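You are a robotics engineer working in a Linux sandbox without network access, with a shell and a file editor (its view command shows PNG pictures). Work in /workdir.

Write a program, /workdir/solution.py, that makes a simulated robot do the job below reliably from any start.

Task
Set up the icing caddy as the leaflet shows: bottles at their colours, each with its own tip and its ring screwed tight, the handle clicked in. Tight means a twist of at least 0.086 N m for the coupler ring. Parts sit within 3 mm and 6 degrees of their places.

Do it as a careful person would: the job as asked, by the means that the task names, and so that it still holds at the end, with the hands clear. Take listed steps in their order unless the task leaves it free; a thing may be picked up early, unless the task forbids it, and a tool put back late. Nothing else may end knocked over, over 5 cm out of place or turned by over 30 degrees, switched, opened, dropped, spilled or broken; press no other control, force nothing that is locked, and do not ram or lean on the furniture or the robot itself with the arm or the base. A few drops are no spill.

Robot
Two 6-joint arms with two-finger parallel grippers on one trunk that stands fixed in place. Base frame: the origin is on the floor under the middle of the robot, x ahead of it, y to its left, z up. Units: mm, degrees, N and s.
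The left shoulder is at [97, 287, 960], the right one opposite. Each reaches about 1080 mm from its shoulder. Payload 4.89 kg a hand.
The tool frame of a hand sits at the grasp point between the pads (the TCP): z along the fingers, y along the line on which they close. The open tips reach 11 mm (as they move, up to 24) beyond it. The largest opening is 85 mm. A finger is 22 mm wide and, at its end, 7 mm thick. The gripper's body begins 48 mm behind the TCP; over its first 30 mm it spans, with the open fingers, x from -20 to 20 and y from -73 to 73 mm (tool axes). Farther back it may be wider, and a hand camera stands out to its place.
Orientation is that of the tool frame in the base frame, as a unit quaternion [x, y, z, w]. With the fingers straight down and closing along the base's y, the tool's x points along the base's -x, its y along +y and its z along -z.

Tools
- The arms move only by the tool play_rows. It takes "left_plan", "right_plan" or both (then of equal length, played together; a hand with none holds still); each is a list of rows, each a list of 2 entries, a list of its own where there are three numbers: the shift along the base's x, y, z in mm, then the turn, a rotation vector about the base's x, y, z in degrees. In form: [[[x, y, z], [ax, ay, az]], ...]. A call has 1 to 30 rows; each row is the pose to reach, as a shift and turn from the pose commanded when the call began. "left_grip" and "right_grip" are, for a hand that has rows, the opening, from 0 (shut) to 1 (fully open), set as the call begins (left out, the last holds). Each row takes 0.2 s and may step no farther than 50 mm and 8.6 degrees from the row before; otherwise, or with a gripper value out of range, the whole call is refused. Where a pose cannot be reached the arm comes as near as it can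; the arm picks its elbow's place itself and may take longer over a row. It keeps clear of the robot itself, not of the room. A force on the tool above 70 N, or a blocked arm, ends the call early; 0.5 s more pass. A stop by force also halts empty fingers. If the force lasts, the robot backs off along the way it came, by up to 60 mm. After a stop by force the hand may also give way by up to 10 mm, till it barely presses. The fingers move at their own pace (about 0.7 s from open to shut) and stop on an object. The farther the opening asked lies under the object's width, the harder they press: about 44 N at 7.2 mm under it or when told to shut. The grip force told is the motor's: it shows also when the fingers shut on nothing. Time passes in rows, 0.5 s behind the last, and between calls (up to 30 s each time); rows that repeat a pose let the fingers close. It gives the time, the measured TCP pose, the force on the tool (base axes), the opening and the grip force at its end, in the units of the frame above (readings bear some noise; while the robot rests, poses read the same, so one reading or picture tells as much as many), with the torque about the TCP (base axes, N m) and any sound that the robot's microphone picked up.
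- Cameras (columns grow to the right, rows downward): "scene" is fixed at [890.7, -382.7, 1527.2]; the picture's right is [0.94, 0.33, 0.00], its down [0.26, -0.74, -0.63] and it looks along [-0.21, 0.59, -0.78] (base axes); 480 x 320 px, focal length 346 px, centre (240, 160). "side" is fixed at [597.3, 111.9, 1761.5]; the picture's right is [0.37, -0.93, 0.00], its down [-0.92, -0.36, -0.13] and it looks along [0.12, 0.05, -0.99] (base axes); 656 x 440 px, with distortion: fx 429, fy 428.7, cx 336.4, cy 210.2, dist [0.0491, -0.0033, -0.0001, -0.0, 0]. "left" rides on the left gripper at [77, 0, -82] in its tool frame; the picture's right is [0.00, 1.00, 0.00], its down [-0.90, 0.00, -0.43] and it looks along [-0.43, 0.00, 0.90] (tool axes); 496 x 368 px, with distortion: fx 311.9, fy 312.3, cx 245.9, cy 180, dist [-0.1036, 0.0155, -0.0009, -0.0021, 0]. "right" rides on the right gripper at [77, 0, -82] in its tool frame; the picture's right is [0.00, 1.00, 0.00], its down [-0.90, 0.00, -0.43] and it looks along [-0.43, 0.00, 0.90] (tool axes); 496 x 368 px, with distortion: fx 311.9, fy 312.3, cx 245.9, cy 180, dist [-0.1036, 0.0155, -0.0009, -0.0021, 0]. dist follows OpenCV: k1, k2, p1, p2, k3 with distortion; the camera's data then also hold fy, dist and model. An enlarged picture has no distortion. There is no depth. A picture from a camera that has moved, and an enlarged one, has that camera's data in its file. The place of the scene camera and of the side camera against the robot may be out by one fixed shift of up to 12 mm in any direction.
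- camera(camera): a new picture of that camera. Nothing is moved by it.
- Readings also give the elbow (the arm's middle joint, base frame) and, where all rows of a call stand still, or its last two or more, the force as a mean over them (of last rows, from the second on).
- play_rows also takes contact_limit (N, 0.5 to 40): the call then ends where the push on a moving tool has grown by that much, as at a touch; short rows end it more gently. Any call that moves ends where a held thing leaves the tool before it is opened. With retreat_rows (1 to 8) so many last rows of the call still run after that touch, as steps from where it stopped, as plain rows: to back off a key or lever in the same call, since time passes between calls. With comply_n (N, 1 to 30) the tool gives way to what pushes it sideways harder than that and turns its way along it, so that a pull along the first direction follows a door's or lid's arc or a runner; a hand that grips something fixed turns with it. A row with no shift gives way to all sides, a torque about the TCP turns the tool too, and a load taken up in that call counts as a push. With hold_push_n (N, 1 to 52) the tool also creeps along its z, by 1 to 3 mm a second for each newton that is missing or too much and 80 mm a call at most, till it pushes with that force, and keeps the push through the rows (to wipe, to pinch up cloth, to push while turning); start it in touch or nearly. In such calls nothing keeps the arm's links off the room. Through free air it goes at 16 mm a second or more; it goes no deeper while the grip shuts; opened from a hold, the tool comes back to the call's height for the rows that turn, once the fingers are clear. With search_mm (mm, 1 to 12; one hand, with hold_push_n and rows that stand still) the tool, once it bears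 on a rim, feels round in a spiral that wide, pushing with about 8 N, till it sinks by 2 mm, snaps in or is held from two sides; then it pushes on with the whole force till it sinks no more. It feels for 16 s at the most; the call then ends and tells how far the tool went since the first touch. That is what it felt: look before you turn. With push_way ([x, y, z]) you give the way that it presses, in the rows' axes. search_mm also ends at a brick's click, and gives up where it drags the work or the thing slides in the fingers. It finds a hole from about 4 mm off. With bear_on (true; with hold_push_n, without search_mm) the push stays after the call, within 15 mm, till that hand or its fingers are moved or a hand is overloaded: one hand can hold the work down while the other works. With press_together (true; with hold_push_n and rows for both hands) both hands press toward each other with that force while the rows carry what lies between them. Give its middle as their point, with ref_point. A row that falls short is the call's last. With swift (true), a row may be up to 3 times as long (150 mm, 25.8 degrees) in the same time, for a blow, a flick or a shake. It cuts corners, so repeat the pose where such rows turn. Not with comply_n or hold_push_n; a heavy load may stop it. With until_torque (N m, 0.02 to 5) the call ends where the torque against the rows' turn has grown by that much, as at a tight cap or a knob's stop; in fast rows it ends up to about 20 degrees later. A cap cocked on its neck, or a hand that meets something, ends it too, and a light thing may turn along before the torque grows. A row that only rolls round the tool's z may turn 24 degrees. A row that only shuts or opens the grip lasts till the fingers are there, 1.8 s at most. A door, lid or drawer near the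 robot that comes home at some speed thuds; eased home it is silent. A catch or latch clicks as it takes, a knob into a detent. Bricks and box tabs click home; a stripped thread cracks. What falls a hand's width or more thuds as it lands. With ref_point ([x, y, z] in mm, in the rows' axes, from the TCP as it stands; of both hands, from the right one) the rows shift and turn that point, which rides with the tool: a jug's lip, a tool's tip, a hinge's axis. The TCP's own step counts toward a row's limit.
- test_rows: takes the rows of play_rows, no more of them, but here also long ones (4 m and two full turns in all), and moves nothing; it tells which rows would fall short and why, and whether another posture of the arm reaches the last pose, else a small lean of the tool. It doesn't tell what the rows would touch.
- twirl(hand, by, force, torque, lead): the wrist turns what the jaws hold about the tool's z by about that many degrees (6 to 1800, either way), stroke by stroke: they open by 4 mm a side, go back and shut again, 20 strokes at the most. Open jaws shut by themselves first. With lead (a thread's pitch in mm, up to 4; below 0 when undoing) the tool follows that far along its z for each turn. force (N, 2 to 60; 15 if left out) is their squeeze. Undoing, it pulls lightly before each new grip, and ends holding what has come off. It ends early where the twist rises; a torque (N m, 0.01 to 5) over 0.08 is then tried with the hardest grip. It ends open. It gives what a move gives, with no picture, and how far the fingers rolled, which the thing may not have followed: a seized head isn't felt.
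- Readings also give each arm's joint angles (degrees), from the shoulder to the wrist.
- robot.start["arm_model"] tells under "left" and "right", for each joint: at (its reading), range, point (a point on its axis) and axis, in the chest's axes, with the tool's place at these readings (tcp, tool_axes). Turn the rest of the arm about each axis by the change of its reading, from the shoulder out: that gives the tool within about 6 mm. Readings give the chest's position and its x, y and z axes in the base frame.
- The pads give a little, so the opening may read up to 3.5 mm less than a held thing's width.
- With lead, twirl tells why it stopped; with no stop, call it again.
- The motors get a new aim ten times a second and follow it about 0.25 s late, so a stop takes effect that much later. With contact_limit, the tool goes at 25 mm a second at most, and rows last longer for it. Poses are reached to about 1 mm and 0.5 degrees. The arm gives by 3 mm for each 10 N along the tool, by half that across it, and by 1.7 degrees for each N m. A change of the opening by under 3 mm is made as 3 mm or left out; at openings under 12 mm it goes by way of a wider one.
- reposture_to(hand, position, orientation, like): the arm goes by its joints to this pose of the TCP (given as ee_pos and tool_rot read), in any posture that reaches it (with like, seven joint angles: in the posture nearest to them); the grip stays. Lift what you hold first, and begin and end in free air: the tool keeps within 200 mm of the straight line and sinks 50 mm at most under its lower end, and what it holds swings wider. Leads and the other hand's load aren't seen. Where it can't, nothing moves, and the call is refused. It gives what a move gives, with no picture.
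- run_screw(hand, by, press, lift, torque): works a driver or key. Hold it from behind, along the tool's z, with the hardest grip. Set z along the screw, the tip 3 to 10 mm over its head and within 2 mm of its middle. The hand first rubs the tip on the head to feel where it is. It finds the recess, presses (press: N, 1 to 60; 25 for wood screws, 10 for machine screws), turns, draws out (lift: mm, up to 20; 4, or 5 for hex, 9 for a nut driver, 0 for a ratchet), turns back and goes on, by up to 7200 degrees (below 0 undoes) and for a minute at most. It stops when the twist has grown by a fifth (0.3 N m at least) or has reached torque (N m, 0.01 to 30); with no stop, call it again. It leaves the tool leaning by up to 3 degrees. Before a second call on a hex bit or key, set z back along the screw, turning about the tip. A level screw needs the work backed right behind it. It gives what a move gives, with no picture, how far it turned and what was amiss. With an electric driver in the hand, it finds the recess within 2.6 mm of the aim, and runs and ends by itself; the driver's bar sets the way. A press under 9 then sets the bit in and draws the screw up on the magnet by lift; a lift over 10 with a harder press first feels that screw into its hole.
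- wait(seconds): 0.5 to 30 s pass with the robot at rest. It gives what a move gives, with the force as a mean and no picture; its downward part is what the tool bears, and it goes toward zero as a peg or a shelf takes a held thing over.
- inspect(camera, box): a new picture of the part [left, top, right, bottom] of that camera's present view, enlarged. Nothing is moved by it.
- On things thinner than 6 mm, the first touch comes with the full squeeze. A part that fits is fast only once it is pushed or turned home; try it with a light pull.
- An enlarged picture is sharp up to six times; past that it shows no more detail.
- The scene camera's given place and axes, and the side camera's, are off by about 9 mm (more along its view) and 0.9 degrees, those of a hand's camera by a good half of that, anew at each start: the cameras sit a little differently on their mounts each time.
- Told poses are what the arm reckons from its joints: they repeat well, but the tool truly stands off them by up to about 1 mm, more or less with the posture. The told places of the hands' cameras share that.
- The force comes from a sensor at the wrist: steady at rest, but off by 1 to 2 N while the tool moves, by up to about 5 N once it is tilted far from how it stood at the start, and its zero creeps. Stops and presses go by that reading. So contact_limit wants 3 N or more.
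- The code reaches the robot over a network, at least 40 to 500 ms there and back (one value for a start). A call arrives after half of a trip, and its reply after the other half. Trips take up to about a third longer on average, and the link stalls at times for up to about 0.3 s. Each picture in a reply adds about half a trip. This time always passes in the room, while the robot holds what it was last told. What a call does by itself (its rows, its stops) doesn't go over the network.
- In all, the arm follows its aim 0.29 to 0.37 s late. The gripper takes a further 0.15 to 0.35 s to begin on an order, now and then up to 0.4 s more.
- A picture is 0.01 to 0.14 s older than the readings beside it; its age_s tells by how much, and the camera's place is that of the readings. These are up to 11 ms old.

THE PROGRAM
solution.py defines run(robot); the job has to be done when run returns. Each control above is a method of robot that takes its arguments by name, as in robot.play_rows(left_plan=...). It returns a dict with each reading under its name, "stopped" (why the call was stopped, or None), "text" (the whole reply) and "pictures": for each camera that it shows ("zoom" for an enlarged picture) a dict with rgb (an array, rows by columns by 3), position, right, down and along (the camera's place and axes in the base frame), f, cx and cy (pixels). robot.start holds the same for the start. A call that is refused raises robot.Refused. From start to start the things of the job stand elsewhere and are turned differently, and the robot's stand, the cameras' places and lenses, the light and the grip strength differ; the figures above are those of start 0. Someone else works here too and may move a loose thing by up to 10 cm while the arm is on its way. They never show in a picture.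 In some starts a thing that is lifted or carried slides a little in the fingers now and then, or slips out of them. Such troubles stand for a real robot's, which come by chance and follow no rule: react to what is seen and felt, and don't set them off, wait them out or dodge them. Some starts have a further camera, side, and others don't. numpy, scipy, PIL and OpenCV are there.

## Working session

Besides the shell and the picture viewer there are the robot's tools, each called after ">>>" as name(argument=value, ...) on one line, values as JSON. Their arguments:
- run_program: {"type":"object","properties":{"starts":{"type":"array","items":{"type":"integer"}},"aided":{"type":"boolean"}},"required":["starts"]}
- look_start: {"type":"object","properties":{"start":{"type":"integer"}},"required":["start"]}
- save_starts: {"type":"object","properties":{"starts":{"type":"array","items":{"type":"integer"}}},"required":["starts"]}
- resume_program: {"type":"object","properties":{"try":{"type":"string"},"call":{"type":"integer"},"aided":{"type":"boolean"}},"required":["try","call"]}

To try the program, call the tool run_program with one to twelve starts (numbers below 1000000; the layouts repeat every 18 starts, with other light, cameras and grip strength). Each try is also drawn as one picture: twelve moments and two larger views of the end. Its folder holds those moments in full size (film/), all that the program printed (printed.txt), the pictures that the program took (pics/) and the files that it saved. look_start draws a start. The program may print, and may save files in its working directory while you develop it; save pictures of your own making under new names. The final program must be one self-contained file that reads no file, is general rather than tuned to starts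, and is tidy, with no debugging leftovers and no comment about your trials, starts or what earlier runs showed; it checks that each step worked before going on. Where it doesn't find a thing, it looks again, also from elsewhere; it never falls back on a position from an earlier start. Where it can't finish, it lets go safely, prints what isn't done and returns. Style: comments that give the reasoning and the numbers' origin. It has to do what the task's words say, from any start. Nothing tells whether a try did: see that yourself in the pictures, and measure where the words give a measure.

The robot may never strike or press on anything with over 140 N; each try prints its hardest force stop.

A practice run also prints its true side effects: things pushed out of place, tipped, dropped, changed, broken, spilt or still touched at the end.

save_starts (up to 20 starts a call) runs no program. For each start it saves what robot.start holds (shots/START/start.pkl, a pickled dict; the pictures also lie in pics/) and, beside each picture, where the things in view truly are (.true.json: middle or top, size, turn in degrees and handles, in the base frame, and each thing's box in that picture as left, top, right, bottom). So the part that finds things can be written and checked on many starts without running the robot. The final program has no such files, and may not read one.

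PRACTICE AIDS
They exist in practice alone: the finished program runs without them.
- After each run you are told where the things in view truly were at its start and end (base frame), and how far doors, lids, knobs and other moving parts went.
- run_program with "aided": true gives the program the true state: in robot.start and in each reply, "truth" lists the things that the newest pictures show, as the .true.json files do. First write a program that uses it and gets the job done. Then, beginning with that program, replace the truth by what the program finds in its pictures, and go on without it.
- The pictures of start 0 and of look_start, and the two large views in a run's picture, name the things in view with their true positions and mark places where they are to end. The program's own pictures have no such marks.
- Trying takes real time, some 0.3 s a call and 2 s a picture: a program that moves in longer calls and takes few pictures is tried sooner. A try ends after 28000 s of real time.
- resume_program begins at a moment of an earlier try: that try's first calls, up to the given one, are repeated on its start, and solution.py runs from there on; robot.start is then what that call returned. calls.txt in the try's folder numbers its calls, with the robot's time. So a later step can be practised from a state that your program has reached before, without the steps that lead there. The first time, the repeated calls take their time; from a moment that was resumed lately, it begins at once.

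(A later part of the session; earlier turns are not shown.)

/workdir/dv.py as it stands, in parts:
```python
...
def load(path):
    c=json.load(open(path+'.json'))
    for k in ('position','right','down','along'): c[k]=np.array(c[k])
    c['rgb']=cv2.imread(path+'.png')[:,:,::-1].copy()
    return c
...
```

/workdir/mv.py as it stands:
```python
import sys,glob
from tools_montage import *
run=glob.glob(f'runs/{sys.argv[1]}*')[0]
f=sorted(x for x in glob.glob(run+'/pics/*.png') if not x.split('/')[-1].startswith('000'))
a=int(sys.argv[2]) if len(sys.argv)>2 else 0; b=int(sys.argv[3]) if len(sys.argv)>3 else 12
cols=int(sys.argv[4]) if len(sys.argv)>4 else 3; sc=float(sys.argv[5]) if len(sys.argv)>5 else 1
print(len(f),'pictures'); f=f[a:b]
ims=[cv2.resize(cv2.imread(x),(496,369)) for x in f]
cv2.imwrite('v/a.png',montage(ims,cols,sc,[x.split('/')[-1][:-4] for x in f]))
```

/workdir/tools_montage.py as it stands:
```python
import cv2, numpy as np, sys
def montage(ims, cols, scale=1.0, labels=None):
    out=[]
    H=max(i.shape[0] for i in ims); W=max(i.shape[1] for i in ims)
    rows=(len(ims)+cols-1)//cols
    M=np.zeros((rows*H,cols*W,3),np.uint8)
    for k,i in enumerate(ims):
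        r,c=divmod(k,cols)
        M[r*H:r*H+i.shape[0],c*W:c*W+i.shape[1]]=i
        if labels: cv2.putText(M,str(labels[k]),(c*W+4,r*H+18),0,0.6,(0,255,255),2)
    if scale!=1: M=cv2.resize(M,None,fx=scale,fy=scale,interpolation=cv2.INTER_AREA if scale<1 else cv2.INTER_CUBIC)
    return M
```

View /workdir/v/a.png

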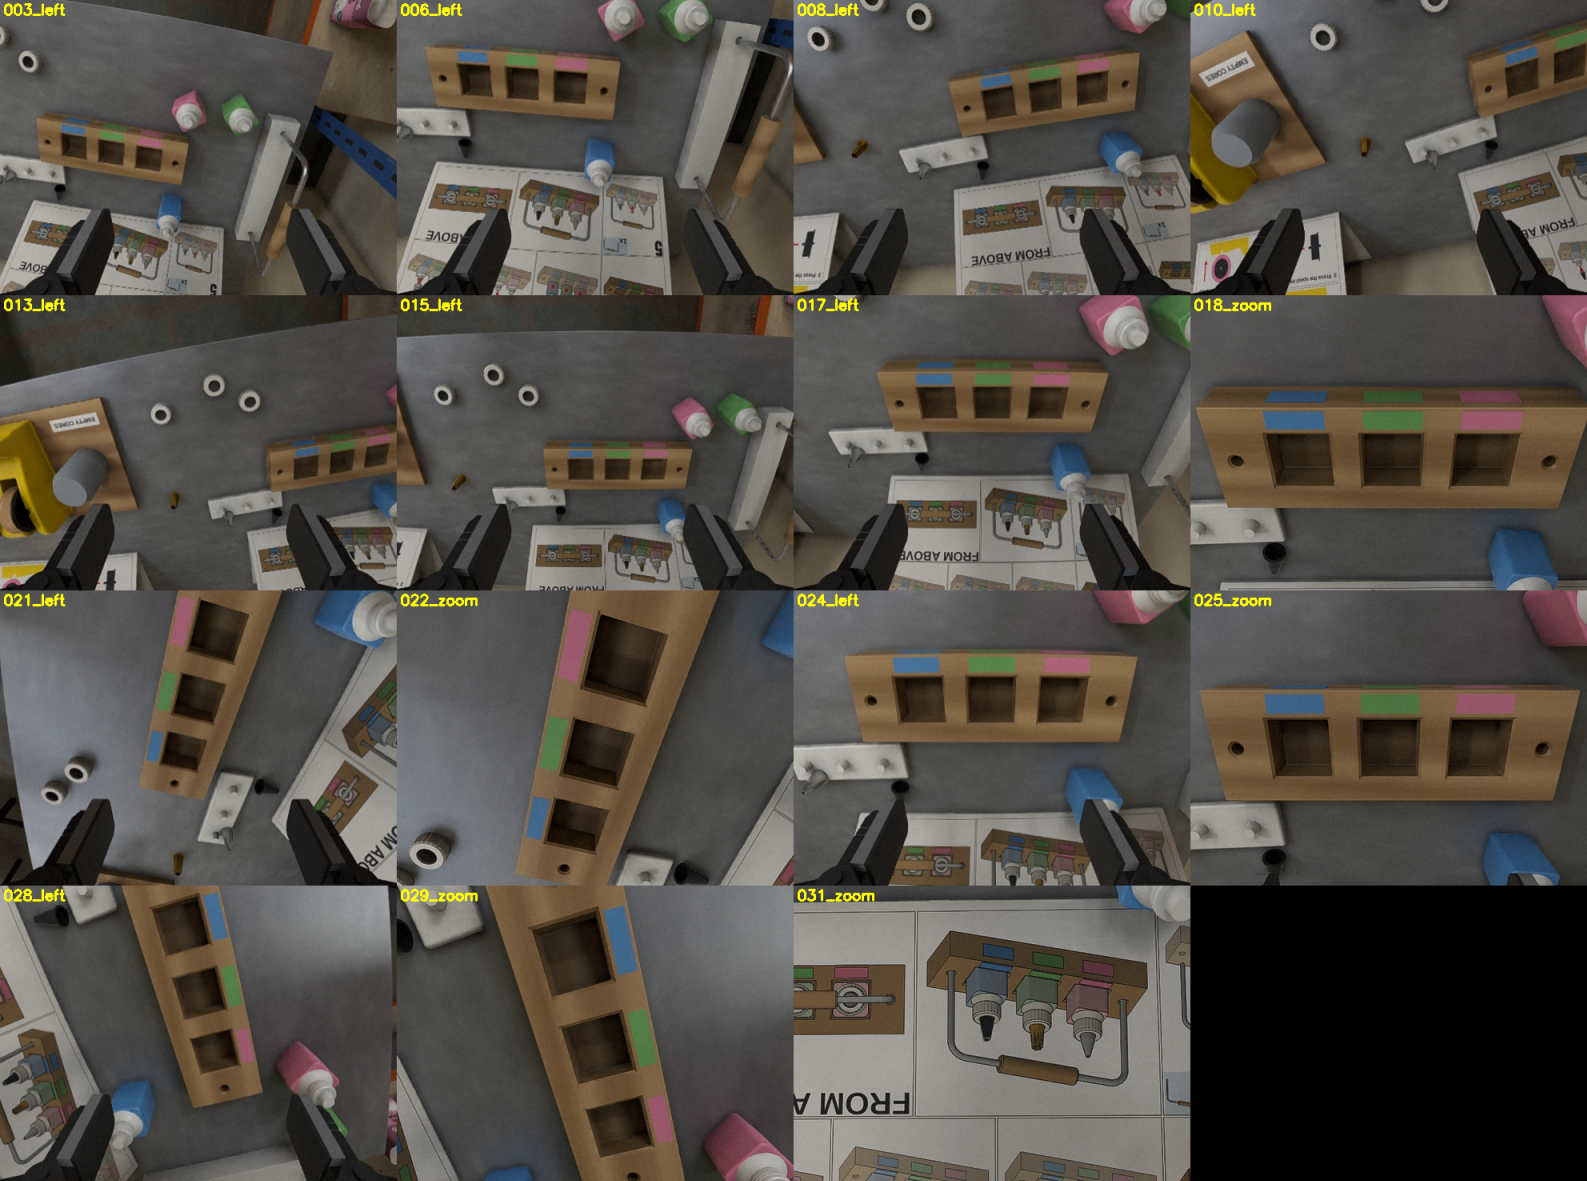

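>>> run_program(starts=[19,20,21,22,23,24,25,26,27], aided=true)

```text
start 19: the program ran to its end; ended at 36 s after 27 calls; force stops 0; side effects: none; picture: runs/012_start19/film.png
truly, at the start (base frame, mm): pink icing bottle middle [846.0, 372.0, 785.0], turned 104.0 degrees; silver icing tip middle [973.0, 75.0, 757.0], turned 96.0 degrees; green icing bottle middle [747.0, 357.0, 785.0], turned -132.0 degrees; gold icing tip middle [1017.0, -40.0, 757.0], turned -146.0 degrees; blue icing bottle middle [946.0, 310.0, 785.0], turned 79.0 degrees; black icing tip middle [925.0, 161.0, 757.0], turned -38.0 degrees; coupler ring middle [785.0, 7.0, 748.0], turned -118.0 degrees; coupler ring middle [704.0, 29.0, 748.0], turned -10.0 degrees; coupler ring middle [667.0, -81.0, 748.0], turned -114.0 degrees; caddy handle middle [824.0, 447.0, 819.0], turned 2.0 degrees; glass storage jar middle [419.0, 661.0, 1030.0], turned 9.0 degrees; golden syrup bottle middle [278.0, 633.0, 1031.0], turned -1.0 degrees; tape spool middle [808.0, -372.0, 825.0], turned 155.0 degrees; empty core middle [808.0, -372.0, 824.0], turned 108.0 degrees; nozzle stand middle [856.0, -25.0, 751.0], turned -90.0 degrees
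truly, at the end (base frame, mm): pink icing bottle middle [846.0, 372.0, 785.0], turned 104.0 degrees; silver icing tip middle [973.0, 75.0, 757.0], turned 96.0 degrees; green icing bottle middle [747.0, 357.0, 785.0], turned -132.0 degrees; gold icing tip middle [1017.0, -40.0, 757.0], turned -146.0 degrees; blue icing bottle middle [946.0, 310.0, 785.0], turned 79.0 degrees; black icing tip middle [925.0, 161.0, 757.0], turned -38.0 degrees; coupler ring middle [785.0, 7.0, 748.0], turned -118.0 degrees; coupler ring middle [704.0, 29.0, 748.0], turned -10.0 degrees; coupler ring middle [667.0, -81.0, 748.0], turned -114.0 degrees; caddy handle middle [824.0, 447.0, 819.0], turned 2.0 degrees; leaflet middle [1119.0, 244.0, 873.0], turned -91.0 degrees; icing caddy middle [836.0, 200.0, 760.0], turned -90.0 degrees; handle rest middle [824.0, 447.0, 757.0], turned -88.0 degrees; nozzle stand middle [856.0, -25.0, 751.0], turned -90.0 degrees

start 20: the program ran to its end; ended at 30 s after 27 calls; force stops 0; side effects: none; picture: runs/012_start20/film.png
truly, at the start (base frame, mm): pink icing bottle middle [766.0, 373.0, 785.0], turned -60.0 degrees; silver icing tip middle [728.0, 66.0, 757.0], turned -107.0 degrees; green icing bottle middle [788.0, 476.0, 785.0], turned -70.0 degrees; gold icing tip middle [982.0, -26.0, 748.0], turned 51.0 degrees; blue icing bottle middle [982.0, 451.0, 785.0], turned -63.0 degrees; black icing tip middle [945.0, 100.0, 767.0], turned 155.0 degrees; coupler ring middle [758.0, 248.0, 748.0], turned 155.0 degrees; coupler ring middle [754.0, 170.0, 748.0], turned 175.0 degrees; coupler ring middle [793.0, 3.0, 748.0], turned -142.0 degrees; caddy handle middle [867.0, 579.0, 819.0], turned -5.0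 degrees; glass storage jar middle [469.0, 761.0, 1030.0], turned 9.0 degrees; golden syrup bottle middle [328.0, 733.0, 1031.0], turned -1.0 degrees; wide tape dispenser middle [826.0, -289.0, 797.0], turned -90.0 degrees; tape spool middle [858.0, -350.0, 825.0], turned 155.0 degrees; empty core middle [858.0, -350.0, 824.0], turned 108.0 degrees; nozzle stand middle [937.0, 60.0, 751.0], turned -82.0 degrees
truly, at the end (base frame, mm): pink icing bottle middle [766.0, 373.0, 785.0], turned -60.0 degrees; silver icing tip middle [728.0, 66.0, 757.0], turned -107.0 degrees; green icing bottle middle [788.0, 476.0, 785.0], turned -70.0 degrees; gold icing tip middle [982.0, -26.0, 748.0], turned 51.0 degrees; blue icing bottle middle [982.0, 451.0, 785.0], turned -63.0 degrees; black icing tip middle [945.0, 100.0, 767.0], turned 155.0 degrees; coupler ring middle [758.0, 248.0, 748.0], turned 155.0 degrees; coupler ring middle [754.0, 170.0, 748.0], turned 175.0 degrees; coupler ring middle [793.0, 3.0, 748.0], turned -142.0 degrees; caddy handle middle [867.0, 579.0, 819.0], turned -5.0 degrees; leaflet middle [1143.0, 350.0, 873.0], turned -87.0 degrees; icing caddy middle [886.0, 300.0, 760.0], turned -90.0 degrees; handle rest middle [867.0, 579.0, 757.0], turned -95.0 degrees; nozzle stand middle [937.0, 60.0, 751.0], turned -82.0 degrees

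start 21: the program ran to its end; ended at 28 s after 27 calls; force stops 0; side effects: none; picture: runs/012_start21/film.png
truly, at the start (base frame, mm): pink icing bottle middle [825.0, 374.0, 785.0], turned -2.0 degrees; silver icing tip middle [987.0, -42.0, 767.0], turned -86.0 degrees; green icing bottle middle [823.0, 201.0, 785.0], turned -173.0 degrees; gold icing tip middle [921.0, -132.0, 757.0], turned -44.0 degrees; blue icing bottle middle [965.0, 385.0, 785.0], turned -48.0 degrees; black icing tip middle [983.0, 8.0, 767.0], turned -86.0 degrees; coupler ring middle [846.0, 73.0, 748.0], turned -100.0 degrees; coupler ring middle [882.0, -21.0, 748.0], turned -72.0 degrees; coupler ring middle [781.0, -80.0, 748.0], turned -165.0 degrees; caddy handle middle [966.0, 473.0, 819.0], turned 2.0 degrees; glass storage jar middle [519.0, 661.0, 1030.0], turned 9.0 degrees; golden syrup bottle middle [378.0, 633.0, 1031.0], turned -1.0 degrees
truly, at the end (base frame, mm): pink icing bottle middle [825.0, 374.0, 785.0], turned -2.0 degrees; silver icing tip middle [987.0, -42.0, 767.0], turned -86.0 degrees; green icing bottle middle [823.0, 201.0, 785.0], turned -173.0 degrees; gold icing tip middle [921.0, -132.0, 757.0], turned -44.0 degrees; blue icing bottle middle [965.0, 385.0, 785.0], turned -48.0 degrees; black icing tip middle [983.0, 8.0, 767.0], turned -86.0 degrees; coupler ring middle [846.0, 73.0, 748.0], turned -100.0 degrees; coupler ring middle [882.0, -21.0, 748.0], turned -72.0 degrees; coupler ring middle [781.0, -80.0, 748.0], turned -165.0 degrees; caddy handle middle [966.0, 473.0, 819.0], turned 2.0 degrees; leaflet middle [1206.0, 214.0, 873.0], turned -89.0 degrees; icing caddy middle [936.0, 200.0, 760.0],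 turned -90.0 degrees; handle rest middle [966.0, 473.0, 757.0], turned -88.0 degrees; nozzle stand middle [987.0, -42.0, 751.0], turned -86.0 degrees
OOR [951.5351735  200.         919.63500424]

start 22: the program ran to its end; ended at 32 s after 27 calls; force stops 0; side effects: none; picture: runs/012_start22/film.png
truly, at the start (base frame, mm): pink icing bottle middle [859.0, 442.0, 785.0], turned -115.0 degrees; silver icing tip middle [844.0, 25.0, 767.0], turned -93.0 degrees; green icing bottle middle [678.0, 342.0, 785.0], turned 125.0 degrees; gold icing tip middle [928.0, 12.0, 757.0], turned 25.0 degrees; blue icing bottle middle [1030.0, 441.0, 785.0], turned 154.0 degrees; black icing tip middle [908.0, 180.0, 757.0], turned 11.0 degrees; coupler ring middle [686.0, 122.0, 748.0], turned -82.0 degrees; coupler ring middle [742.0, 33.0, 748.0], turned 21.0 degrees; coupler ring middle [666.0, -23.0, 748.0], turned 56.0 degrees; caddy handle middle [809.0, 531.0, 819.0], turned 5.0 degrees; glass storage jar middle [419.0, 711.0, 1030.0], turned 9.0 degrees; lid middle [419.0, 711.0, 1115.0], turned 9.0 degrees; golden syrup bottle middle [278.0, 683.0, 1031.0], turned -1.0 degrees; nozzle stand middle [844.0, 25.0, 751.0], turned -93.0 degrees; tape spool middle [808.0, -322.0, 825.0], turned 155.0 degrees; empty core middle [808.0, -322.0, 824.0], turned 108.0 degrees
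truly, at the end (base frame, mm): pink icing bottle middle [859.0, 442.0, 785.0], turned -115.0 degrees; silver icing tip middle [844.0, 25.0, 767.0], turned -93.0 degrees; green icing bottle middle [678.0, 342.0, 785.0], turned 125.0 degrees; gold icing tip middle [928.0, 12.0, 757.0], turned 25.0 degrees; blue icing bottle middle [1030.0, 441.0, 785.0], turned 154.0 degrees; black icing tip middle [908.0, 180.0, 757.0], turned 11.0 degrees; coupler ring middle [686.0, 122.0, 748.0], turned -82.0 degrees; coupler ring middle [742.0, 33.0, 748.0], turned 21.0 degrees; coupler ring middle [666.0, -23.0, 748.0], turned 56.0 degrees; caddy handle middle [809.0, 531.0, 819.0], turned 5.0 degrees; leaflet middle [1086.0, 147.0, 873.0], turned -87.0 degrees; icing caddy middle [836.0, 250.0, 760.0], turned -90.0 degrees; nozzle stand middle [844.0, 25.0, 751.0], turned -93.0 degrees

start 23: the program ran to its end; ended at 34 s after 27 calls; force stops 0; side effects: none; picture: runs/012_start23/film.png
truly, at the start (base frame, mm): pink icing bottle middle [807.0, 484.0, 785.0], turned 42.0 degrees; silver icing tip middle [749.0, 48.0, 757.0], turned -153.0 degrees; green icing bottle middle [684.0, 376.0, 785.0], turned 145.0 degrees; gold icing tip middle [790.0, -43.0, 757.0], turned 152.0 degrees; blue icing bottle middle [894.0, 499.0, 785.0], turned -106.0 degrees; black icing tip middle [783.0, 103.0, 757.0], turned -53.0 degrees; coupler ring middle [741.0, 193.0, 748.0], turned 96.0 degrees; coupler ring middle [661.0, 166.0, 748.0], turned -53.0 degrees; coupler ring middle [736.0, -13.0, 748.0], turned 96.0 degrees; caddy handle middle [834.0, 584.0, 819.0], turned 5.0 degrees; glass storage jar middle [419.0, 761.0, 1030.0], turned 9.0 degrees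; handle rest middle [834.0, 584.0, 757.0], turned -85.0 degrees; icing caddy middle [836.0, 300.0, 760.0], turned -90.0 degrees
truly, at the end (base frame, mm): pink icing bottle middle [807.0, 484.0, 785.0], turned 42.0 degrees; silver icing tip middle [749.0, 48.0, 757.0], turned -153.0 degrees; green icing bottle middle [684.0, 376.0, 785.0], turned 145.0 degrees; gold icing tip middle [790.0, -43.0, 757.0], turned 152.0 degrees; blue icing bottle middle [894.0, 499.0, 785.0], turned -106.0 degrees; black icing tip middle [783.0, 103.0, 757.0], turned -53.0 degrees; coupler ring middle [741.0, 193.0, 748.0], turned 96.0 degrees; coupler ring middle [661.0, 166.0, 748.0], turned -53.0 degrees; coupler ring middle [736.0, -13.0, 748.0], turned 96.0 degrees; caddy handle middle [834.0, 584.0, 819.0], turned 5.0 degrees; leaflet middle [1023.0, 221.0, 873.0], turned -83.0 degrees; icing caddy middle [836.0, 300.0, 760.0], turned -90.0 degrees; nozzle stand middle [856.0, 75.0, 751.0], turned -90.0 degrees; handle rest middle [834.0, 584.0, 757.0], turned -85.0 degrees

start 24: the program ran to its end; ended at 40 s after 27 calls; force stops 0; side effects: none; picture: runs/012_start24/film.png
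truly, at the start (base frame, mm): pink icing bottle middle [708.0, 430.0, 785.0], turned 87.0 degrees; silver icing tip middle [856.0, 25.0, 767.0], turned -90.0 degrees; green icing bottle middle [743.0, 333.0, 785.0], turned -173.0 degrees; gold icing tip middle [800.0, -60.0, 757.0], turned 78.0 degrees; blue icing bottle middle [785.0, 439.0, 785.0], turned -25.0 degrees; black icing tip middle [759.0, 173.0, 757.0], turned 85.0 degrees; coupler ring middle [701.0, 177.0, 748.0], turned -42.0 degrees; coupler ring middle [712.0, 41.0, 748.0], turned -125.0 degrees; coupler ring middle [742.0, -55.0, 748.0], turned 136.0 degrees; caddy handle middle [799.0, 532.0, 819.0], turned -2.0 degrees; glass storage jar middle [419.0, 711.0, 1030.0], turned 9.0 degrees; handle rest middle [799.0, 532.0, 757.0], turned -92.0 degrees; nozzle stand middle [856.0, 25.0, 751.0], turned -90.0 degrees
truly, at the end (base frame, mm): pink icing bottle middle [708.0, 430.0, 785.0], turned 87.0 degrees; silver icing tip middle [856.0, 25.0, 767.0], turned -90.0 degrees; green icing bottle middle [743.0, 333.0, 785.0], turned -173.0 degrees; gold icing tip middle [800.0, -60.0, 757.0], turned 78.0 degrees; blue icing bottle middle [785.0, 439.0, 785.0], turned -25.0 degrees; black icing tip middle [759.0, 173.0, 757.0], turned 85.0 degrees; coupler ring middle [701.0, 177.0, 748.0], turned -42.0 degrees; coupler ring middle [712.0, 41.0, 748.0], turned -125.0 degrees; coupler ring middle [742.0, -55.0, 748.0], turned 136.0 degrees; caddy handle middle [799.0, 532.0, 819.0], turned -2.0 degrees; leaflet middle [1033.0, 142.0, 873.0], turned -101.0 degrees; icing caddy middle [836.0, 250.0, 760.0], turned -90.0 degrees; nozzle stand middle [856.0, 25.0, 751.0], turned -90.0 degrees

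start 25: the program ran to its end; ended at 30 s after 27 calls; force stops 0; side effects: none; picture: runs/012_start25/film.png
truly, at the start (base frame, mm): pink icing bottle middle [877.0, 382.0, 785.0], turned -85.0 degrees; silver icing tip middle [957.0, -34.0, 767.0], turned -121.0 degrees; green icing bottle middle [736.0, 383.0, 785.0], turned 140.0 degrees; gold icing tip middle [773.0, -109.0, 757.0], turned -5.0 degrees; blue icing bottle middle [991.0, 266.0, 785.0], turned -141.0 degrees; black icing tip middle [866.0, -2.0, 757.0], turned 20.0 degrees; coupler ring middle [744.0, 124.0, 748.0], turned 50.0 degrees; coupler ring middle [753.0, 59.0, 748.0], turned -69.0 degrees; coupler ring middle [718.0, -43.0, 748.0], turned -30.0 degrees; caddy handle middle [849.0, 479.0, 819.0], turned -2.0 degrees; glass storage jar middle [469.0, 661.0, 1030.0], turned 9.0 degrees; golden syrup bottle middle [328.0, 633.0, 1031.0], turned -1.0 degrees; second golden syrup bottle flip lid middle [328.0, 632.0, 1119.0], turned to -0.0 degrees (shut 0.0, open 150.0); handle rest middle [849.0, 479.0, 757.0], turned -92.0 degrees; icing caddy middle [886.0, 200.0, 760.0], turned -90.0 degrees
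truly, at the end (base frame, mm): pink icing bottle middle [877.0, 382.0, 785.0], turned -85.0 degrees; silver icing tip middle [957.0, -34.0, 767.0], turned -121.0 degrees; green icing bottle middle [736.0, 383.0, 785.0], turned 140.0 degrees; gold icing tip middle [773.0, -109.0, 757.0], turned -5.0 degrees; blue icing bottle middle [991.0, 266.0, 785.0], turned -141.0 degrees; black icing tip middle [866.0, -2.0, 757.0], turned 20.0 degrees; coupler ring middle [744.0, 124.0, 748.0], turned 50.0 degrees; coupler ring middle [753.0, 59.0, 748.0], turned -69.0 degrees; coupler ring middle [718.0, -43.0, 748.0], turned -30.0 degrees; caddy handle middle [849.0, 479.0, 819.0], turned -2.0 degrees; leaflet middle [1168.0, 108.0, 873.0], turned -91.0 degrees; icing caddy middle [886.0, 200.0, 760.0], turned -90.0 degrees; nozzle stand middle [957.0, -34.0, 751.0], turned -121.0 degrees
truly, parts that move: second golden syrup bottle flip lid turns from 0 (shut) to 150 (open) degrees: -0 at the start, -0 to -0 on the way, -0 at the end

start 26: the program ran to its end; ended at 33 s after 27 calls; force stops 0; side effects: none; picture: runs/012_start26/film.png
truly, at the start (base frame, mm): pink icing bottle middle [777.0, 380.0, 785.0], turned -67.0 degrees; silver icing tip middle [912.0, 55.0, 757.0], turned 97.0 degrees; green icing bottle middle [732.0, 160.0, 785.0], turned 104.0 degrees; gold icing tip middle [831.0, -134.0, 757.0], turned 42.0 degrees; blue icing bottle middle [923.0, 372.0, 785.0], turned 17.0 degrees; black icing tip middle [800.0, 23.0, 757.0], turned 3.0 degrees; coupler ring middle [657.0, 179.0, 748.0], turned 43.0 degrees; coupler ring middle [668.0, -29.0, 748.0], turned 118.0 degrees; coupler ring middle [726.0, -108.0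, 748.0], turned -174.0 degrees; caddy handle middle [912.0, 486.0, 819.0], turned 2.0 degrees; glass storage jar middle [419.0, 661.0, 1030.0], turned 9.0 degrees; lid middle [419.0, 661.0, 1115.0], turned 9.0 degrees; tape spool middle [808.0, -372.0, 825.0], turned 155.0 degrees; empty core middle [808.0, -372.0, 824.0], turned 108.0 degrees
truly, at the end (base frame, mm): pink icing bottle middle [777.0, 380.0, 785.0], turned -67.0 degrees; silver icing tip middle [912.0, 55.0, 757.0], turned 97.0 degrees; green icing bottle middle [732.0, 160.0, 785.0], turned 104.0 degrees; gold icing tip middle [831.0, -134.0, 757.0], turned 42.0 degrees; blue icing bottle middle [923.0, 372.0, 785.0], turned 17.0 degrees; black icing tip middle [800.0, 23.0, 757.0], turned 3.0 degrees; coupler ring middle [657.0, 179.0, 748.0], turned 43.0 degrees; coupler ring middle [668.0, -29.0, 748.0], turned 118.0 degrees; coupler ring middle [726.0, -108.0, 748.0], turned -174.0 degrees; caddy handle middle [912.0, 486.0, 819.0], turned 2.0 degrees; leaflet middle [1098.0, 204.0, 873.0], turned -94.0 degrees; icing caddy middle [836.0, 200.0, 760.0], turned -90.0 degrees; nozzle stand middle [856.0, -25.0, 751.0], turned -90.0 degrees; handle rest middle [912.0, 486.0, 757.0], turned -88.0 degrees

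start 27: the program ran to its end; ended at 38 s after 27 calls; force stops 0; side effects: none; picture: runs/012_start27/film.png
truly, at the start (base frame, mm): pink icing bottle middle [730.0, 385.0, 785.0], turned -78.0 degrees; silver icing tip middle [729.0, 119.0, 757.0], turned 16.0 degrees; green icing bottle middle [676.0, 283.0, 785.0], turned 66.0 degrees; gold icing tip middle [908.0, -99.0, 767.0], turned -23.0 degrees; blue icing bottle middle [869.0, 398.0, 785.0], turned -105.0 degrees; black icing tip middle [901.0, 23.0, 767.0], turned -83.0 degrees; coupler ring middle [690.0, -2.0, 748.0], turned 9.0 degrees; coupler ring middle [832.0, -73.0, 748.0], turned -76.0 degrees; coupler ring middle [720.0, -92.0, 748.0], turned 10.0 degrees; caddy handle middle [798.0, 471.0, 819.0], turned -1.0 degrees; glass storage jar middle [419.0, 661.0, 1030.0], turned 9.0 degrees; golden syrup bottle middle [278.0, 633.0, 1031.0], turned -1.0 degrees
truly, at the end (base frame, mm): pink icing bottle middle [730.0, 385.0, 785.0], turned -78.0 degrees; silver icing tip middle [729.0, 119.0, 757.0], turned 16.0 degrees; green icing bottle middle [676.0, 283.0, 785.0], turned 66.0 degrees; gold icing tip middle [908.0, -99.0, 767.0], turned -23.0 degrees; blue icing bottle middle [869.0, 398.0, 785.0], turned -105.0 degrees; black icing tip middle [901.0, 23.0, 767.0], turned -83.0 degrees; coupler ring middle [690.0, -2.0, 748.0], turned 9.0 degrees; coupler ring middle [832.0, -73.0, 748.0], turned -76.0 degrees; coupler ring middle [720.0, -92.0, 748.0], turned 10.0 degrees; caddy handle middle [798.0, 471.0, 819.0], turned -1.0 degrees; leaflet middle [1084.0, 99.0, 873.0], turned -93.0 degrees; icing caddy middle [836.0, 200.0, 760.0], turned -90.0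 degrees; nozzle stand middle [907.0, -27.0, 751.0], turned -83.0 degrees
```

>>> run_program(starts=[28,29,30,31,32,33,34,35], aided=true)

```text
start 28: the program ran to its end; ended at 36 s after 27 calls; force stops 0; side effects: none; picture: runs/013_start28/film.png
truly, at the start (base frame, mm): pink icing bottle middle [826.0, 428.0, 785.0], turned -96.0 degrees; silver icing tip middle [799.0, -15.0, 757.0], turned 176.0 degrees; green icing bottle middle [741.0, 418.0, 785.0], turned 158.0 degrees; gold icing tip middle [938.0, -135.0, 757.0], turned 97.0 degrees; blue icing bottle middle [1023.0, 430.0, 785.0], turned -84.0 degrees; black icing tip middle [856.0, 75.0, 767.0], turned -90.0 degrees; coupler ring middle [677.0, 117.0, 748.0], turned 120.0 degrees; coupler ring middle [713.0, 43.0, 748.0], turned 136.0 degrees; coupler ring middle [773.0, 74.0, 748.0], turned 172.0 degrees; caddy handle middle [806.0, 548.0, 819.0], turned 0.0 degrees; handle rest middle [807.0, 548.0, 757.0], turned -90.0 degrees; nozzle stand middle [856.0, 25.0, 751.0], turned -90.0 degrees
truly, at the end (base frame, mm): pink icing bottle middle [826.0, 428.0, 785.0], turned -96.0 degrees; silver icing tip middle [799.0, -15.0, 757.0], turned 176.0 degrees; green icing bottle middle [741.0, 418.0, 785.0], turned 158.0 degrees; gold icing tip middle [938.0, -135.0, 757.0], turned 97.0 degrees; blue icing bottle middle [1023.0, 430.0, 785.0], turned -84.0 degrees; black icing tip middle [856.0, 75.0, 767.0], turned -90.0 degrees; coupler ring middle [677.0, 117.0, 748.0], turned 120.0 degrees; coupler ring middle [713.0, 43.0, 748.0], turned 136.0 degrees; coupler ring middle [773.0, 74.0, 748.0], turned 172.0 degrees; caddy handle middle [806.0, 548.0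, 819.0], turned 0.0 degrees; leaflet middle [1017.0, 159.0, 873.0], turned -97.0 degrees; icing caddy middle [836.0, 250.0, 760.0], turned -90.0 degrees; nozzle stand middle [856.0, 25.0, 751.0], turned -90.0 degrees

start 29: the program ran to its end; ended at 43 s after 27 calls; force stops 0; side effects: none; picture: runs/013_start29/film.png
truly, at the start (base frame, mm): pink icing bottle middle [818.0, 386.0, 785.0], turned -115.0 degrees; silver icing tip middle [803.0, 31.0, 757.0], turned -57.0 degrees; green icing bottle middle [671.0, 237.0, 785.0], turned -162.0 degrees; gold icing tip middle [920.0, -5.0, 757.0], turned 27.0 degrees; blue icing bottle middle [930.0, 282.0, 785.0], turned -127.0 degrees; black icing tip middle [928.0, 80.0, 757.0], turned -179.0 degrees; coupler ring middle [717.0, 82.0, 748.0], turned 2.0 degrees; coupler ring middle [727.0, -61.0, 748.0], turned -97.0 degrees; coupler ring middle [758.0, -128.0, 748.0], turned -110.0 degrees; caddy handle middle [901.0, 467.0, 819.0], turned -2.0 degrees
truly, at the end (base frame, mm): pink icing bottle middle [818.0, 386.0, 785.0], turned -115.0 degrees; silver icing tip middle [803.0, 31.0, 757.0], turned -57.0 degrees; green icing bottle middle [671.0, 237.0, 785.0], turned -162.0 degrees; gold icing tip middle [920.0, -5.0, 757.0], turned 27.0 degrees; blue icing bottle middle [930.0, 282.0, 785.0], turned -127.0 degrees; black icing tip middle [928.0, 80.0, 757.0], turned -179.0 degrees; coupler ring middle [717.0, 82.0, 748.0], turned 2.0 degrees; coupler ring middle [727.0, -61.0, 748.0], turned -97.0 degrees; coupler ring middle [758.0, -128.0, 748.0], turned -110.0 degrees; caddy handle middle [901.0, 467.0, 819.0], turned -2.0 degrees; leaflet middle [1094.0, 174.0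, 873.0], turned -94.0 degrees; icing caddy middle [836.0, 200.0, 760.0], turned -90.0 degrees; nozzle stand middle [856.0, -25.0, 751.0], turned -90.0 degrees; handle rest middle [901.0, 467.0, 757.0], turned -92.0 degrees

start 30: the program ran to its end; ended at 39 s after 27 calls; force stops 0; side effects: none; picture: runs/013_start30/film.png
truly, at the start (base frame, mm): pink icing bottle middle [732.0, 408.0, 785.0], turned -79.0 degrees; silver icing tip middle [800.0, -28.0, 757.0], turned -102.0 degrees; green icing bottle middle [735.0, 322.0, 785.0], turned -57.0 degrees; gold icing tip middle [791.0, -135.0, 757.0], turned 160.0 degrees; blue icing bottle middle [954.0, 276.0, 785.0], turned -115.0 degrees; black icing tip middle [954.0, 146.0, 767.0], turned 129.0 degrees; coupler ring middle [693.0, 176.0, 748.0], turned 46.0 degrees; coupler ring middle [665.0, -35.0, 748.0], turned -131.0 degrees; coupler ring middle [712.0, -100.0, 748.0], turned 72.0 degrees; caddy handle middle [808.0, 490.0, 819.0], turned -1.0 degrees; glass storage jar middle [419.0, 661.0, 1030.0], turned 9.0 degrees; golden syrup bottle middle [278.0, 633.0, 1031.0], turned -1.0 degrees
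truly, at the end (base frame, mm): pink icing bottle middle [732.0, 408.0, 785.0], turned -79.0 degrees; silver icing tip middle [800.0, -28.0, 757.0], turned -102.0 degrees; green icing bottle middle [735.0, 322.0, 785.0], turned -57.0 degrees; gold icing tip middle [791.0, -135.0, 757.0], turned 160.0 degrees; blue icing bottle middle [954.0, 276.0, 785.0], turned -115.0 degrees; black icing tip middle [954.0, 146.0, 767.0], turned 129.0 degrees; coupler ring middle [693.0, 176.0, 748.0], turned 46.0 degrees; coupler ring middle [665.0, -35.0, 748.0], turned -131.0 degrees; coupler ring middle [712.0, -100.0, 748.0], turned 72.0 degrees; caddy handle middle [808.0, 490.0, 819.0], turned -1.0 degrees; leaflet middle [1108.0, 283.0, 873.0], turned -93.0 degrees; icing caddy middle [836.0, 200.0, 760.0], turned -90.0 degrees; nozzle stand middle [945.0, 80.0, 751.0], turned -89.0 degrees; handle rest middle [808.0, 490.0, 757.0], turned -91.0 degrees

start 31: the program ran to its end; ended at 34 s after 27 calls; force stops 0; side effects: none; picture: runs/013_start31/film.png
truly, at the start (base frame, mm): pink icing bottle middle [881.0, 376.0, 785.0], turned -118.0 degrees; silver icing tip middle [744.0, -32.0, 747.0], turned 102.0 degrees; green icing bottle middle [744.0, 343.0, 785.0], turned 118.0 degrees; gold icing tip middle [913.0, -75.0, 757.0], turned -100.0 degrees; blue icing bottle middle [922.0, 216.0, 785.0], turned -23.0 degrees; black icing tip middle [770.0, 39.0, 767.0], turned 66.0 degrees; coupler ring middle [705.0, 192.0, 748.0], turned 178.0 degrees; coupler ring middle [691.0, 18.0, 748.0], turned 64.0 degrees; coupler ring middle [673.0, -65.0, 748.0], turned 3.0 degrees; caddy handle middle [842.0, 478.0, 819.0], turned 5.0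 degrees; nozzle stand middle [797.0, -26.0, 751.0], turned -85.0 degrees; tape spool middle [808.0, -372.0, 825.0], turned 155.0 degrees; empty core middle [808.0, -372.0, 824.0], turned 108.0 degrees; wide tape dispenser middle [776.0, -389.0, 797.0], turned -90.0 degrees; tape spool middle [808.0, -450.0, 825.0], turned 155.0 degrees; handle rest middle [842.0, 478.0, 757.0], turned -85.0 degrees
truly, at the end (base frame, mm): pink icing bottle middle [881.0, 376.0, 785.0], turned -118.0 degrees; silver icing tip middle [744.0, -32.0, 747.0], turned 102.0 degrees; green icing bottle middle [744.0, 343.0, 785.0], turned 118.0 degrees; gold icing tip middle [913.0, -75.0, 757.0], turned -100.0 degrees; blue icing bottle middle [922.0, 216.0, 785.0], turned -23.0 degrees; black icing tip middle [770.0, 39.0, 767.0], turned 66.0 degrees; coupler ring middle [705.0, 192.0, 748.0], turned 178.0 degrees; coupler ring middle [691.0, 18.0, 748.0], turned 64.0 degrees; coupler ring middle [673.0, -65.0, 748.0], turned 3.0 degrees; caddy handle middle [842.0, 478.0, 819.0], turned 5.0 degrees; leaflet middle [1069.0, 164.0, 873.0], turned -89.0 degrees; icing caddy middle [836.0, 200.0, 760.0], turned -90.0 degrees; nozzle stand middle [797.0, -26.0, 751.0], turned -85.0 degrees; handle rest middle [842.0, 478.0, 757.0], turned -85.0 degrees

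start 32: the program ran to its end; ended at 34 s after 27 calls; force stops 0; side effects: none; picture: runs/013_start32/film.png
truly, at the start (base frame, mm): pink icing bottle middle [748.0, 376.0, 785.0], turned -147.0 degrees; silver icing tip middle [757.0, -77.0, 757.0], turned 9.0 degrees; green icing bottle middle [671.0, 295.0, 785.0], turned 117.0 degrees; gold icing tip middle [815.0, -162.0, 757.0], turned -180.0 degrees; blue icing bottle middle [835.0, 383.0, 785.0], turned -54.0 degrees; black icing tip middle [914.0, 92.0, 757.0], turned -141.0 degrees; coupler ring middle [681.0, 92.0, 748.0], turned -62.0 degrees; coupler ring middle [654.0, -80.0, 748.0], turned 91.0 degrees; coupler ring middle [671.0, 19.0, 748.0], turned 128.0 degrees; caddy handle middle [835.0, 487.0, 819.0], turned -4.0 degrees; nozzle stand middle [856.0, -25.0, 751.0], turned -90.0 degrees; tape spool middle [808.0, -372.0, 825.0], turned 155.0 degrees; empty core middle [808.0, -372.0, 824.0], turned 108.0 degrees; wide tape dispenser middle [776.0, -389.0, 797.0], turned -90.0 degrees
truly, at the end (base frame, mm): pink icing bottle middle [748.0, 376.0, 785.0], turned -147.0 degrees; silver icing tip middle [757.0, -77.0, 757.0], turned 9.0 degrees; green icing bottle middle [671.0, 295.0, 785.0], turned 117.0 degrees; gold icing tip middle [815.0, -162.0, 757.0], turned -180.0 degrees; blue icing bottle middle [835.0, 383.0, 785.0], turned -54.0 degrees; black icing tip middle [914.0, 92.0, 757.0], turned -141.0 degrees; coupler ring middle [681.0, 92.0, 748.0], turned -62.0 degrees; coupler ring middle [654.0, -80.0, 748.0], turned 91.0 degrees; coupler ring middle [671.0, 19.0, 748.0], turned 128.0 degrees; caddy handle middle [835.0, 487.0, 819.0], turned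 -4.0 degrees; leaflet middle [1116.0, 279.0, 873.0], turned -89.0 degrees; icing caddy middle [836.0, 200.0, 760.0], turned -90.0 degrees; handle rest middle [835.0, 488.0, 757.0], turned -94.0 degrees; nozzle stand middle [856.0, -25.0, 751.0], turned -90.0 degrees

start 33: the program ran to its end; ended at 29 s after 27 calls; force stops 0; side effects: none; picture: runs/013_start33/film.png
truly, at the start (base frame, mm): pink icing bottle middle [774.0, 479.0, 785.0], turned -96.0 degrees; silver icing tip middle [937.0, 223.0, 757.0], turned -94.0 degrees; green icing bottle middle [696.0, 327.0, 785.0], turned -7.0 degrees; gold icing tip middle [781.0, -61.0, 757.0], turned 124.0 degrees; blue icing bottle middle [929.0, 357.0, 785.0], turned -127.0 degrees; black icing tip middle [856.0, 125.0, 767.0], turned -90.0 degrees; coupler ring middle [742.0, 241.0, 748.0], turned -121.0 degrees; coupler ring middle [658.0, 204.0, 748.0], turned 137.0 degrees; coupler ring middle [684.0, 39.0, 748.0], turned -42.0 degrees; caddy handle middle [777.0, 568.0, 819.0], turned 1.0 degrees; glass storage jar middle [419.0, 761.0, 1030.0], turned 9.0 degrees; tape spool middle [808.0, -272.0, 825.0], turned 155.0 degrees; empty core middle [808.0, -272.0, 824.0], turned 108.0 degrees; wide tape dispenser middle [776.0, -289.0, 797.0], turned -90.0 degrees; golden syrup bottle middle [278.0, 733.0, 1031.0], turned -1.0 degrees; tape spool middle [808.0, -350.0, 825.0], turned 155.0 degrees
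truly, at the end (base frame, mm): pink icing bottle middle [774.0, 479.0, 785.0], turned -96.0 degrees; silver icing tip middle [937.0, 223.0, 757.0], turned -94.0 degrees; green icing bottle middle [696.0, 327.0, 785.0], turned -7.0 degrees; gold icing tip middle [781.0, -61.0, 757.0], turned 124.0 degrees; blue icing bottle middle [929.0, 357.0, 785.0], turned -127.0 degrees; black icing tip middle [856.0, 125.0, 767.0], turned -90.0 degrees; coupler ring middle [742.0, 241.0, 748.0], turned -121.0 degrees; coupler ring middle [658.0, 204.0, 748.0], turned 137.0 degrees; coupler ring middle [684.0, 39.0, 748.0], turned -42.0 degrees; caddy handle middle [777.0, 568.0, 819.0], turned 1.0 degrees; leaflet middle [1095.0, 252.0, 873.0], turned -88.0 degrees; icing caddy middle [836.0, 300.0, 760.0], turned -90.0 degrees; nozzle stand middle [856.0, 75.0, 751.0], turned -90.0 degrees; handle rest middle [777.0, 568.0, 757.0], turned -89.0 degrees

start 34: the program ran to its end; ended at 32 s after 27 calls; force stops 0; side effects: none; picture: runs/013_start34/film.png
truly, at the start (base frame, mm): pink icing bottle middle [808.0, 437.0, 785.0], turned -37.0 degrees; silver icing tip middle [846.0, 19.0, 757.0], turned -43.0 degrees; green icing bottle middle [741.0, 273.0, 785.0], turned -148.0 degrees; gold icing tip middle [827.0, -45.0, 757.0], turned 169.0 degrees; blue icing bottle middle [931.0, 426.0, 785.0], turned -50.0 degrees; black icing tip middle [756.0, 112.0, 757.0], turned -80.0 degrees; coupler ring middle [837.0, 77.0, 748.0], turned -117.0 degrees; coupler ring middle [719.0, 60.0, 748.0], turned -113.0 degrees; coupler ring middle [768.0, -16.0, 748.0], turned 25.0 degrees; caddy handle middle [914.0, 529.0, 819.0], turned -4.0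 degrees; glass storage jar middle [469.0, 711.0, 1030.0], turned 9.0 degrees; golden syrup bottle middle [328.0, 683.0, 1031.0], turned -1.0 degrees
truly, at the end (base frame, mm): pink icing bottle middle [808.0, 437.0, 785.0], turned -37.0 degrees; silver icing tip middle [846.0, 19.0, 757.0], turned -43.0 degrees; green icing bottle middle [741.0, 273.0, 785.0], turned -148.0 degrees; gold icing tip middle [827.0, -45.0, 757.0], turned 169.0 degrees; blue icing bottle middle [931.0, 426.0, 785.0], turned -50.0 degrees; black icing tip middle [756.0, 112.0, 757.0], turned -80.0 degrees; coupler ring middle [837.0, 77.0, 748.0], turned -117.0 degrees; coupler ring middle [719.0, 60.0, 748.0], turned -113.0 degrees; coupler ring middle [768.0, -16.0, 748.0], turned 25.0 degrees; caddy handle middle [914.0, 529.0, 819.0], turned -4.0 degrees; leaflet middle [1131.0, 259.0, 873.0], turned -86.0 degrees; icing caddy middle [886.0, 250.0, 760.0], turned -90.0 degrees; nozzle stand middle [906.0, 25.0, 751.0], turned -90.0 degrees; handle rest middle [914.0, 529.0, 757.0], turned -94.0 degrees

start 35: the program ran to its end; ended at 31 s after 27 calls; force stops 0; side effects: none; picture: runs/013_start35/film.png
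truly, at the start (base frame, mm): pink icing bottle middle [693.0, 478.0, 785.0], turned -83.0 degrees; silver icing tip middle [980.0, 50.0, 757.0], turned -171.0 degrees; green icing bottle middle [675.0, 399.0, 785.0], turned -17.0 degrees; gold icing tip middle [828.0, -42.0, 757.0], turned 170.0 degrees; blue icing bottle middle [928.0, 489.0, 785.0], turned -177.0 degrees; black icing tip middle [903.0, 91.0, 747.0], turned 130.0 degrees; coupler ring middle [656.0, 232.0, 748.0], turned -13.0 degrees; coupler ring middle [672.0, 131.0, 748.0], turned -57.0 degrees; coupler ring middle [682.0, 46.0, 748.0], turned 108.0 degrees; caddy handle middle [830.0, 570.0, 819.0], turned 1.0 degrees; glass storage jar middle [419.0, 761.0, 1030.0], turned 9.0 degrees; nozzle stand middle [856.0, 75.0, 751.0], turned -90.0 degrees; tape spool middle [808.0, -272.0, 825.0], turned 155.0 degrees; empty core middle [808.0, -272.0, 824.0], turned 108.0 degrees; wide tape dispenser middle [776.0, -289.0, 797.0], turned -90.0 degrees
truly, at the end (base frame, mm): pink icing bottle middle [693.0, 478.0, 785.0], turned -83.0 degrees; silver icing tip middle [980.0, 50.0, 757.0], turned -171.0 degrees; green icing bottle middle [675.0, 399.0, 785.0], turned -17.0 degrees; gold icing tip middle [828.0, -42.0, 757.0], turned 170.0 degrees; blue icing bottle middle [928.0, 489.0, 785.0], turned -177.0 degrees; black icing tip middle [903.0, 91.0, 747.0], turned 130.0 degrees; coupler ring middle [656.0, 232.0, 748.0], turned -13.0 degrees; coupler ring middle [672.0, 131.0, 748.0], turned -57.0 degrees; coupler ring middle [682.0, 46.0, 748.0], turned 108.0 degrees; caddy handle middle [830.0, 570.0, 819.0], turned 1.0 degrees; leaflet middle [1101.0, 356.0, 873.0], turned -90.0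 degrees; icing caddy middle [836.0, 300.0, 760.0], turned -90.0 degrees; handle rest middle [830.0, 570.0, 757.0], turned -89.0 degrees; nozzle stand middle [856.0, 75.0, 751.0], turned -90.0 degrees
```

```bash
cd /workdir; mkdir -p data; for s in $(seq 18 35); do cp runs/01[123]_start$s/data.pkl data/$s.pkl; done
python3 -c "
from tools_montage import *
import pickle
ims=[];im2=[]
for s in range(18,36):
    D,T=pickle.load(open(f'data/{s}.pkl','rb'))
    ims.append(D[-1]['cam']['rgb'][::-1,::-1,::-1][60:,60:440]); im2.append(D[2]['cam']['rgb'][:260,:,::-1])
cv2.imwrite('v/a.png',montage(ims,6,0.62,list(range(18,36))))
cv2.imwrite('v/b.png',montage(im2,3,1,list(range(18,36))))
"
```

```text
(no output)
```

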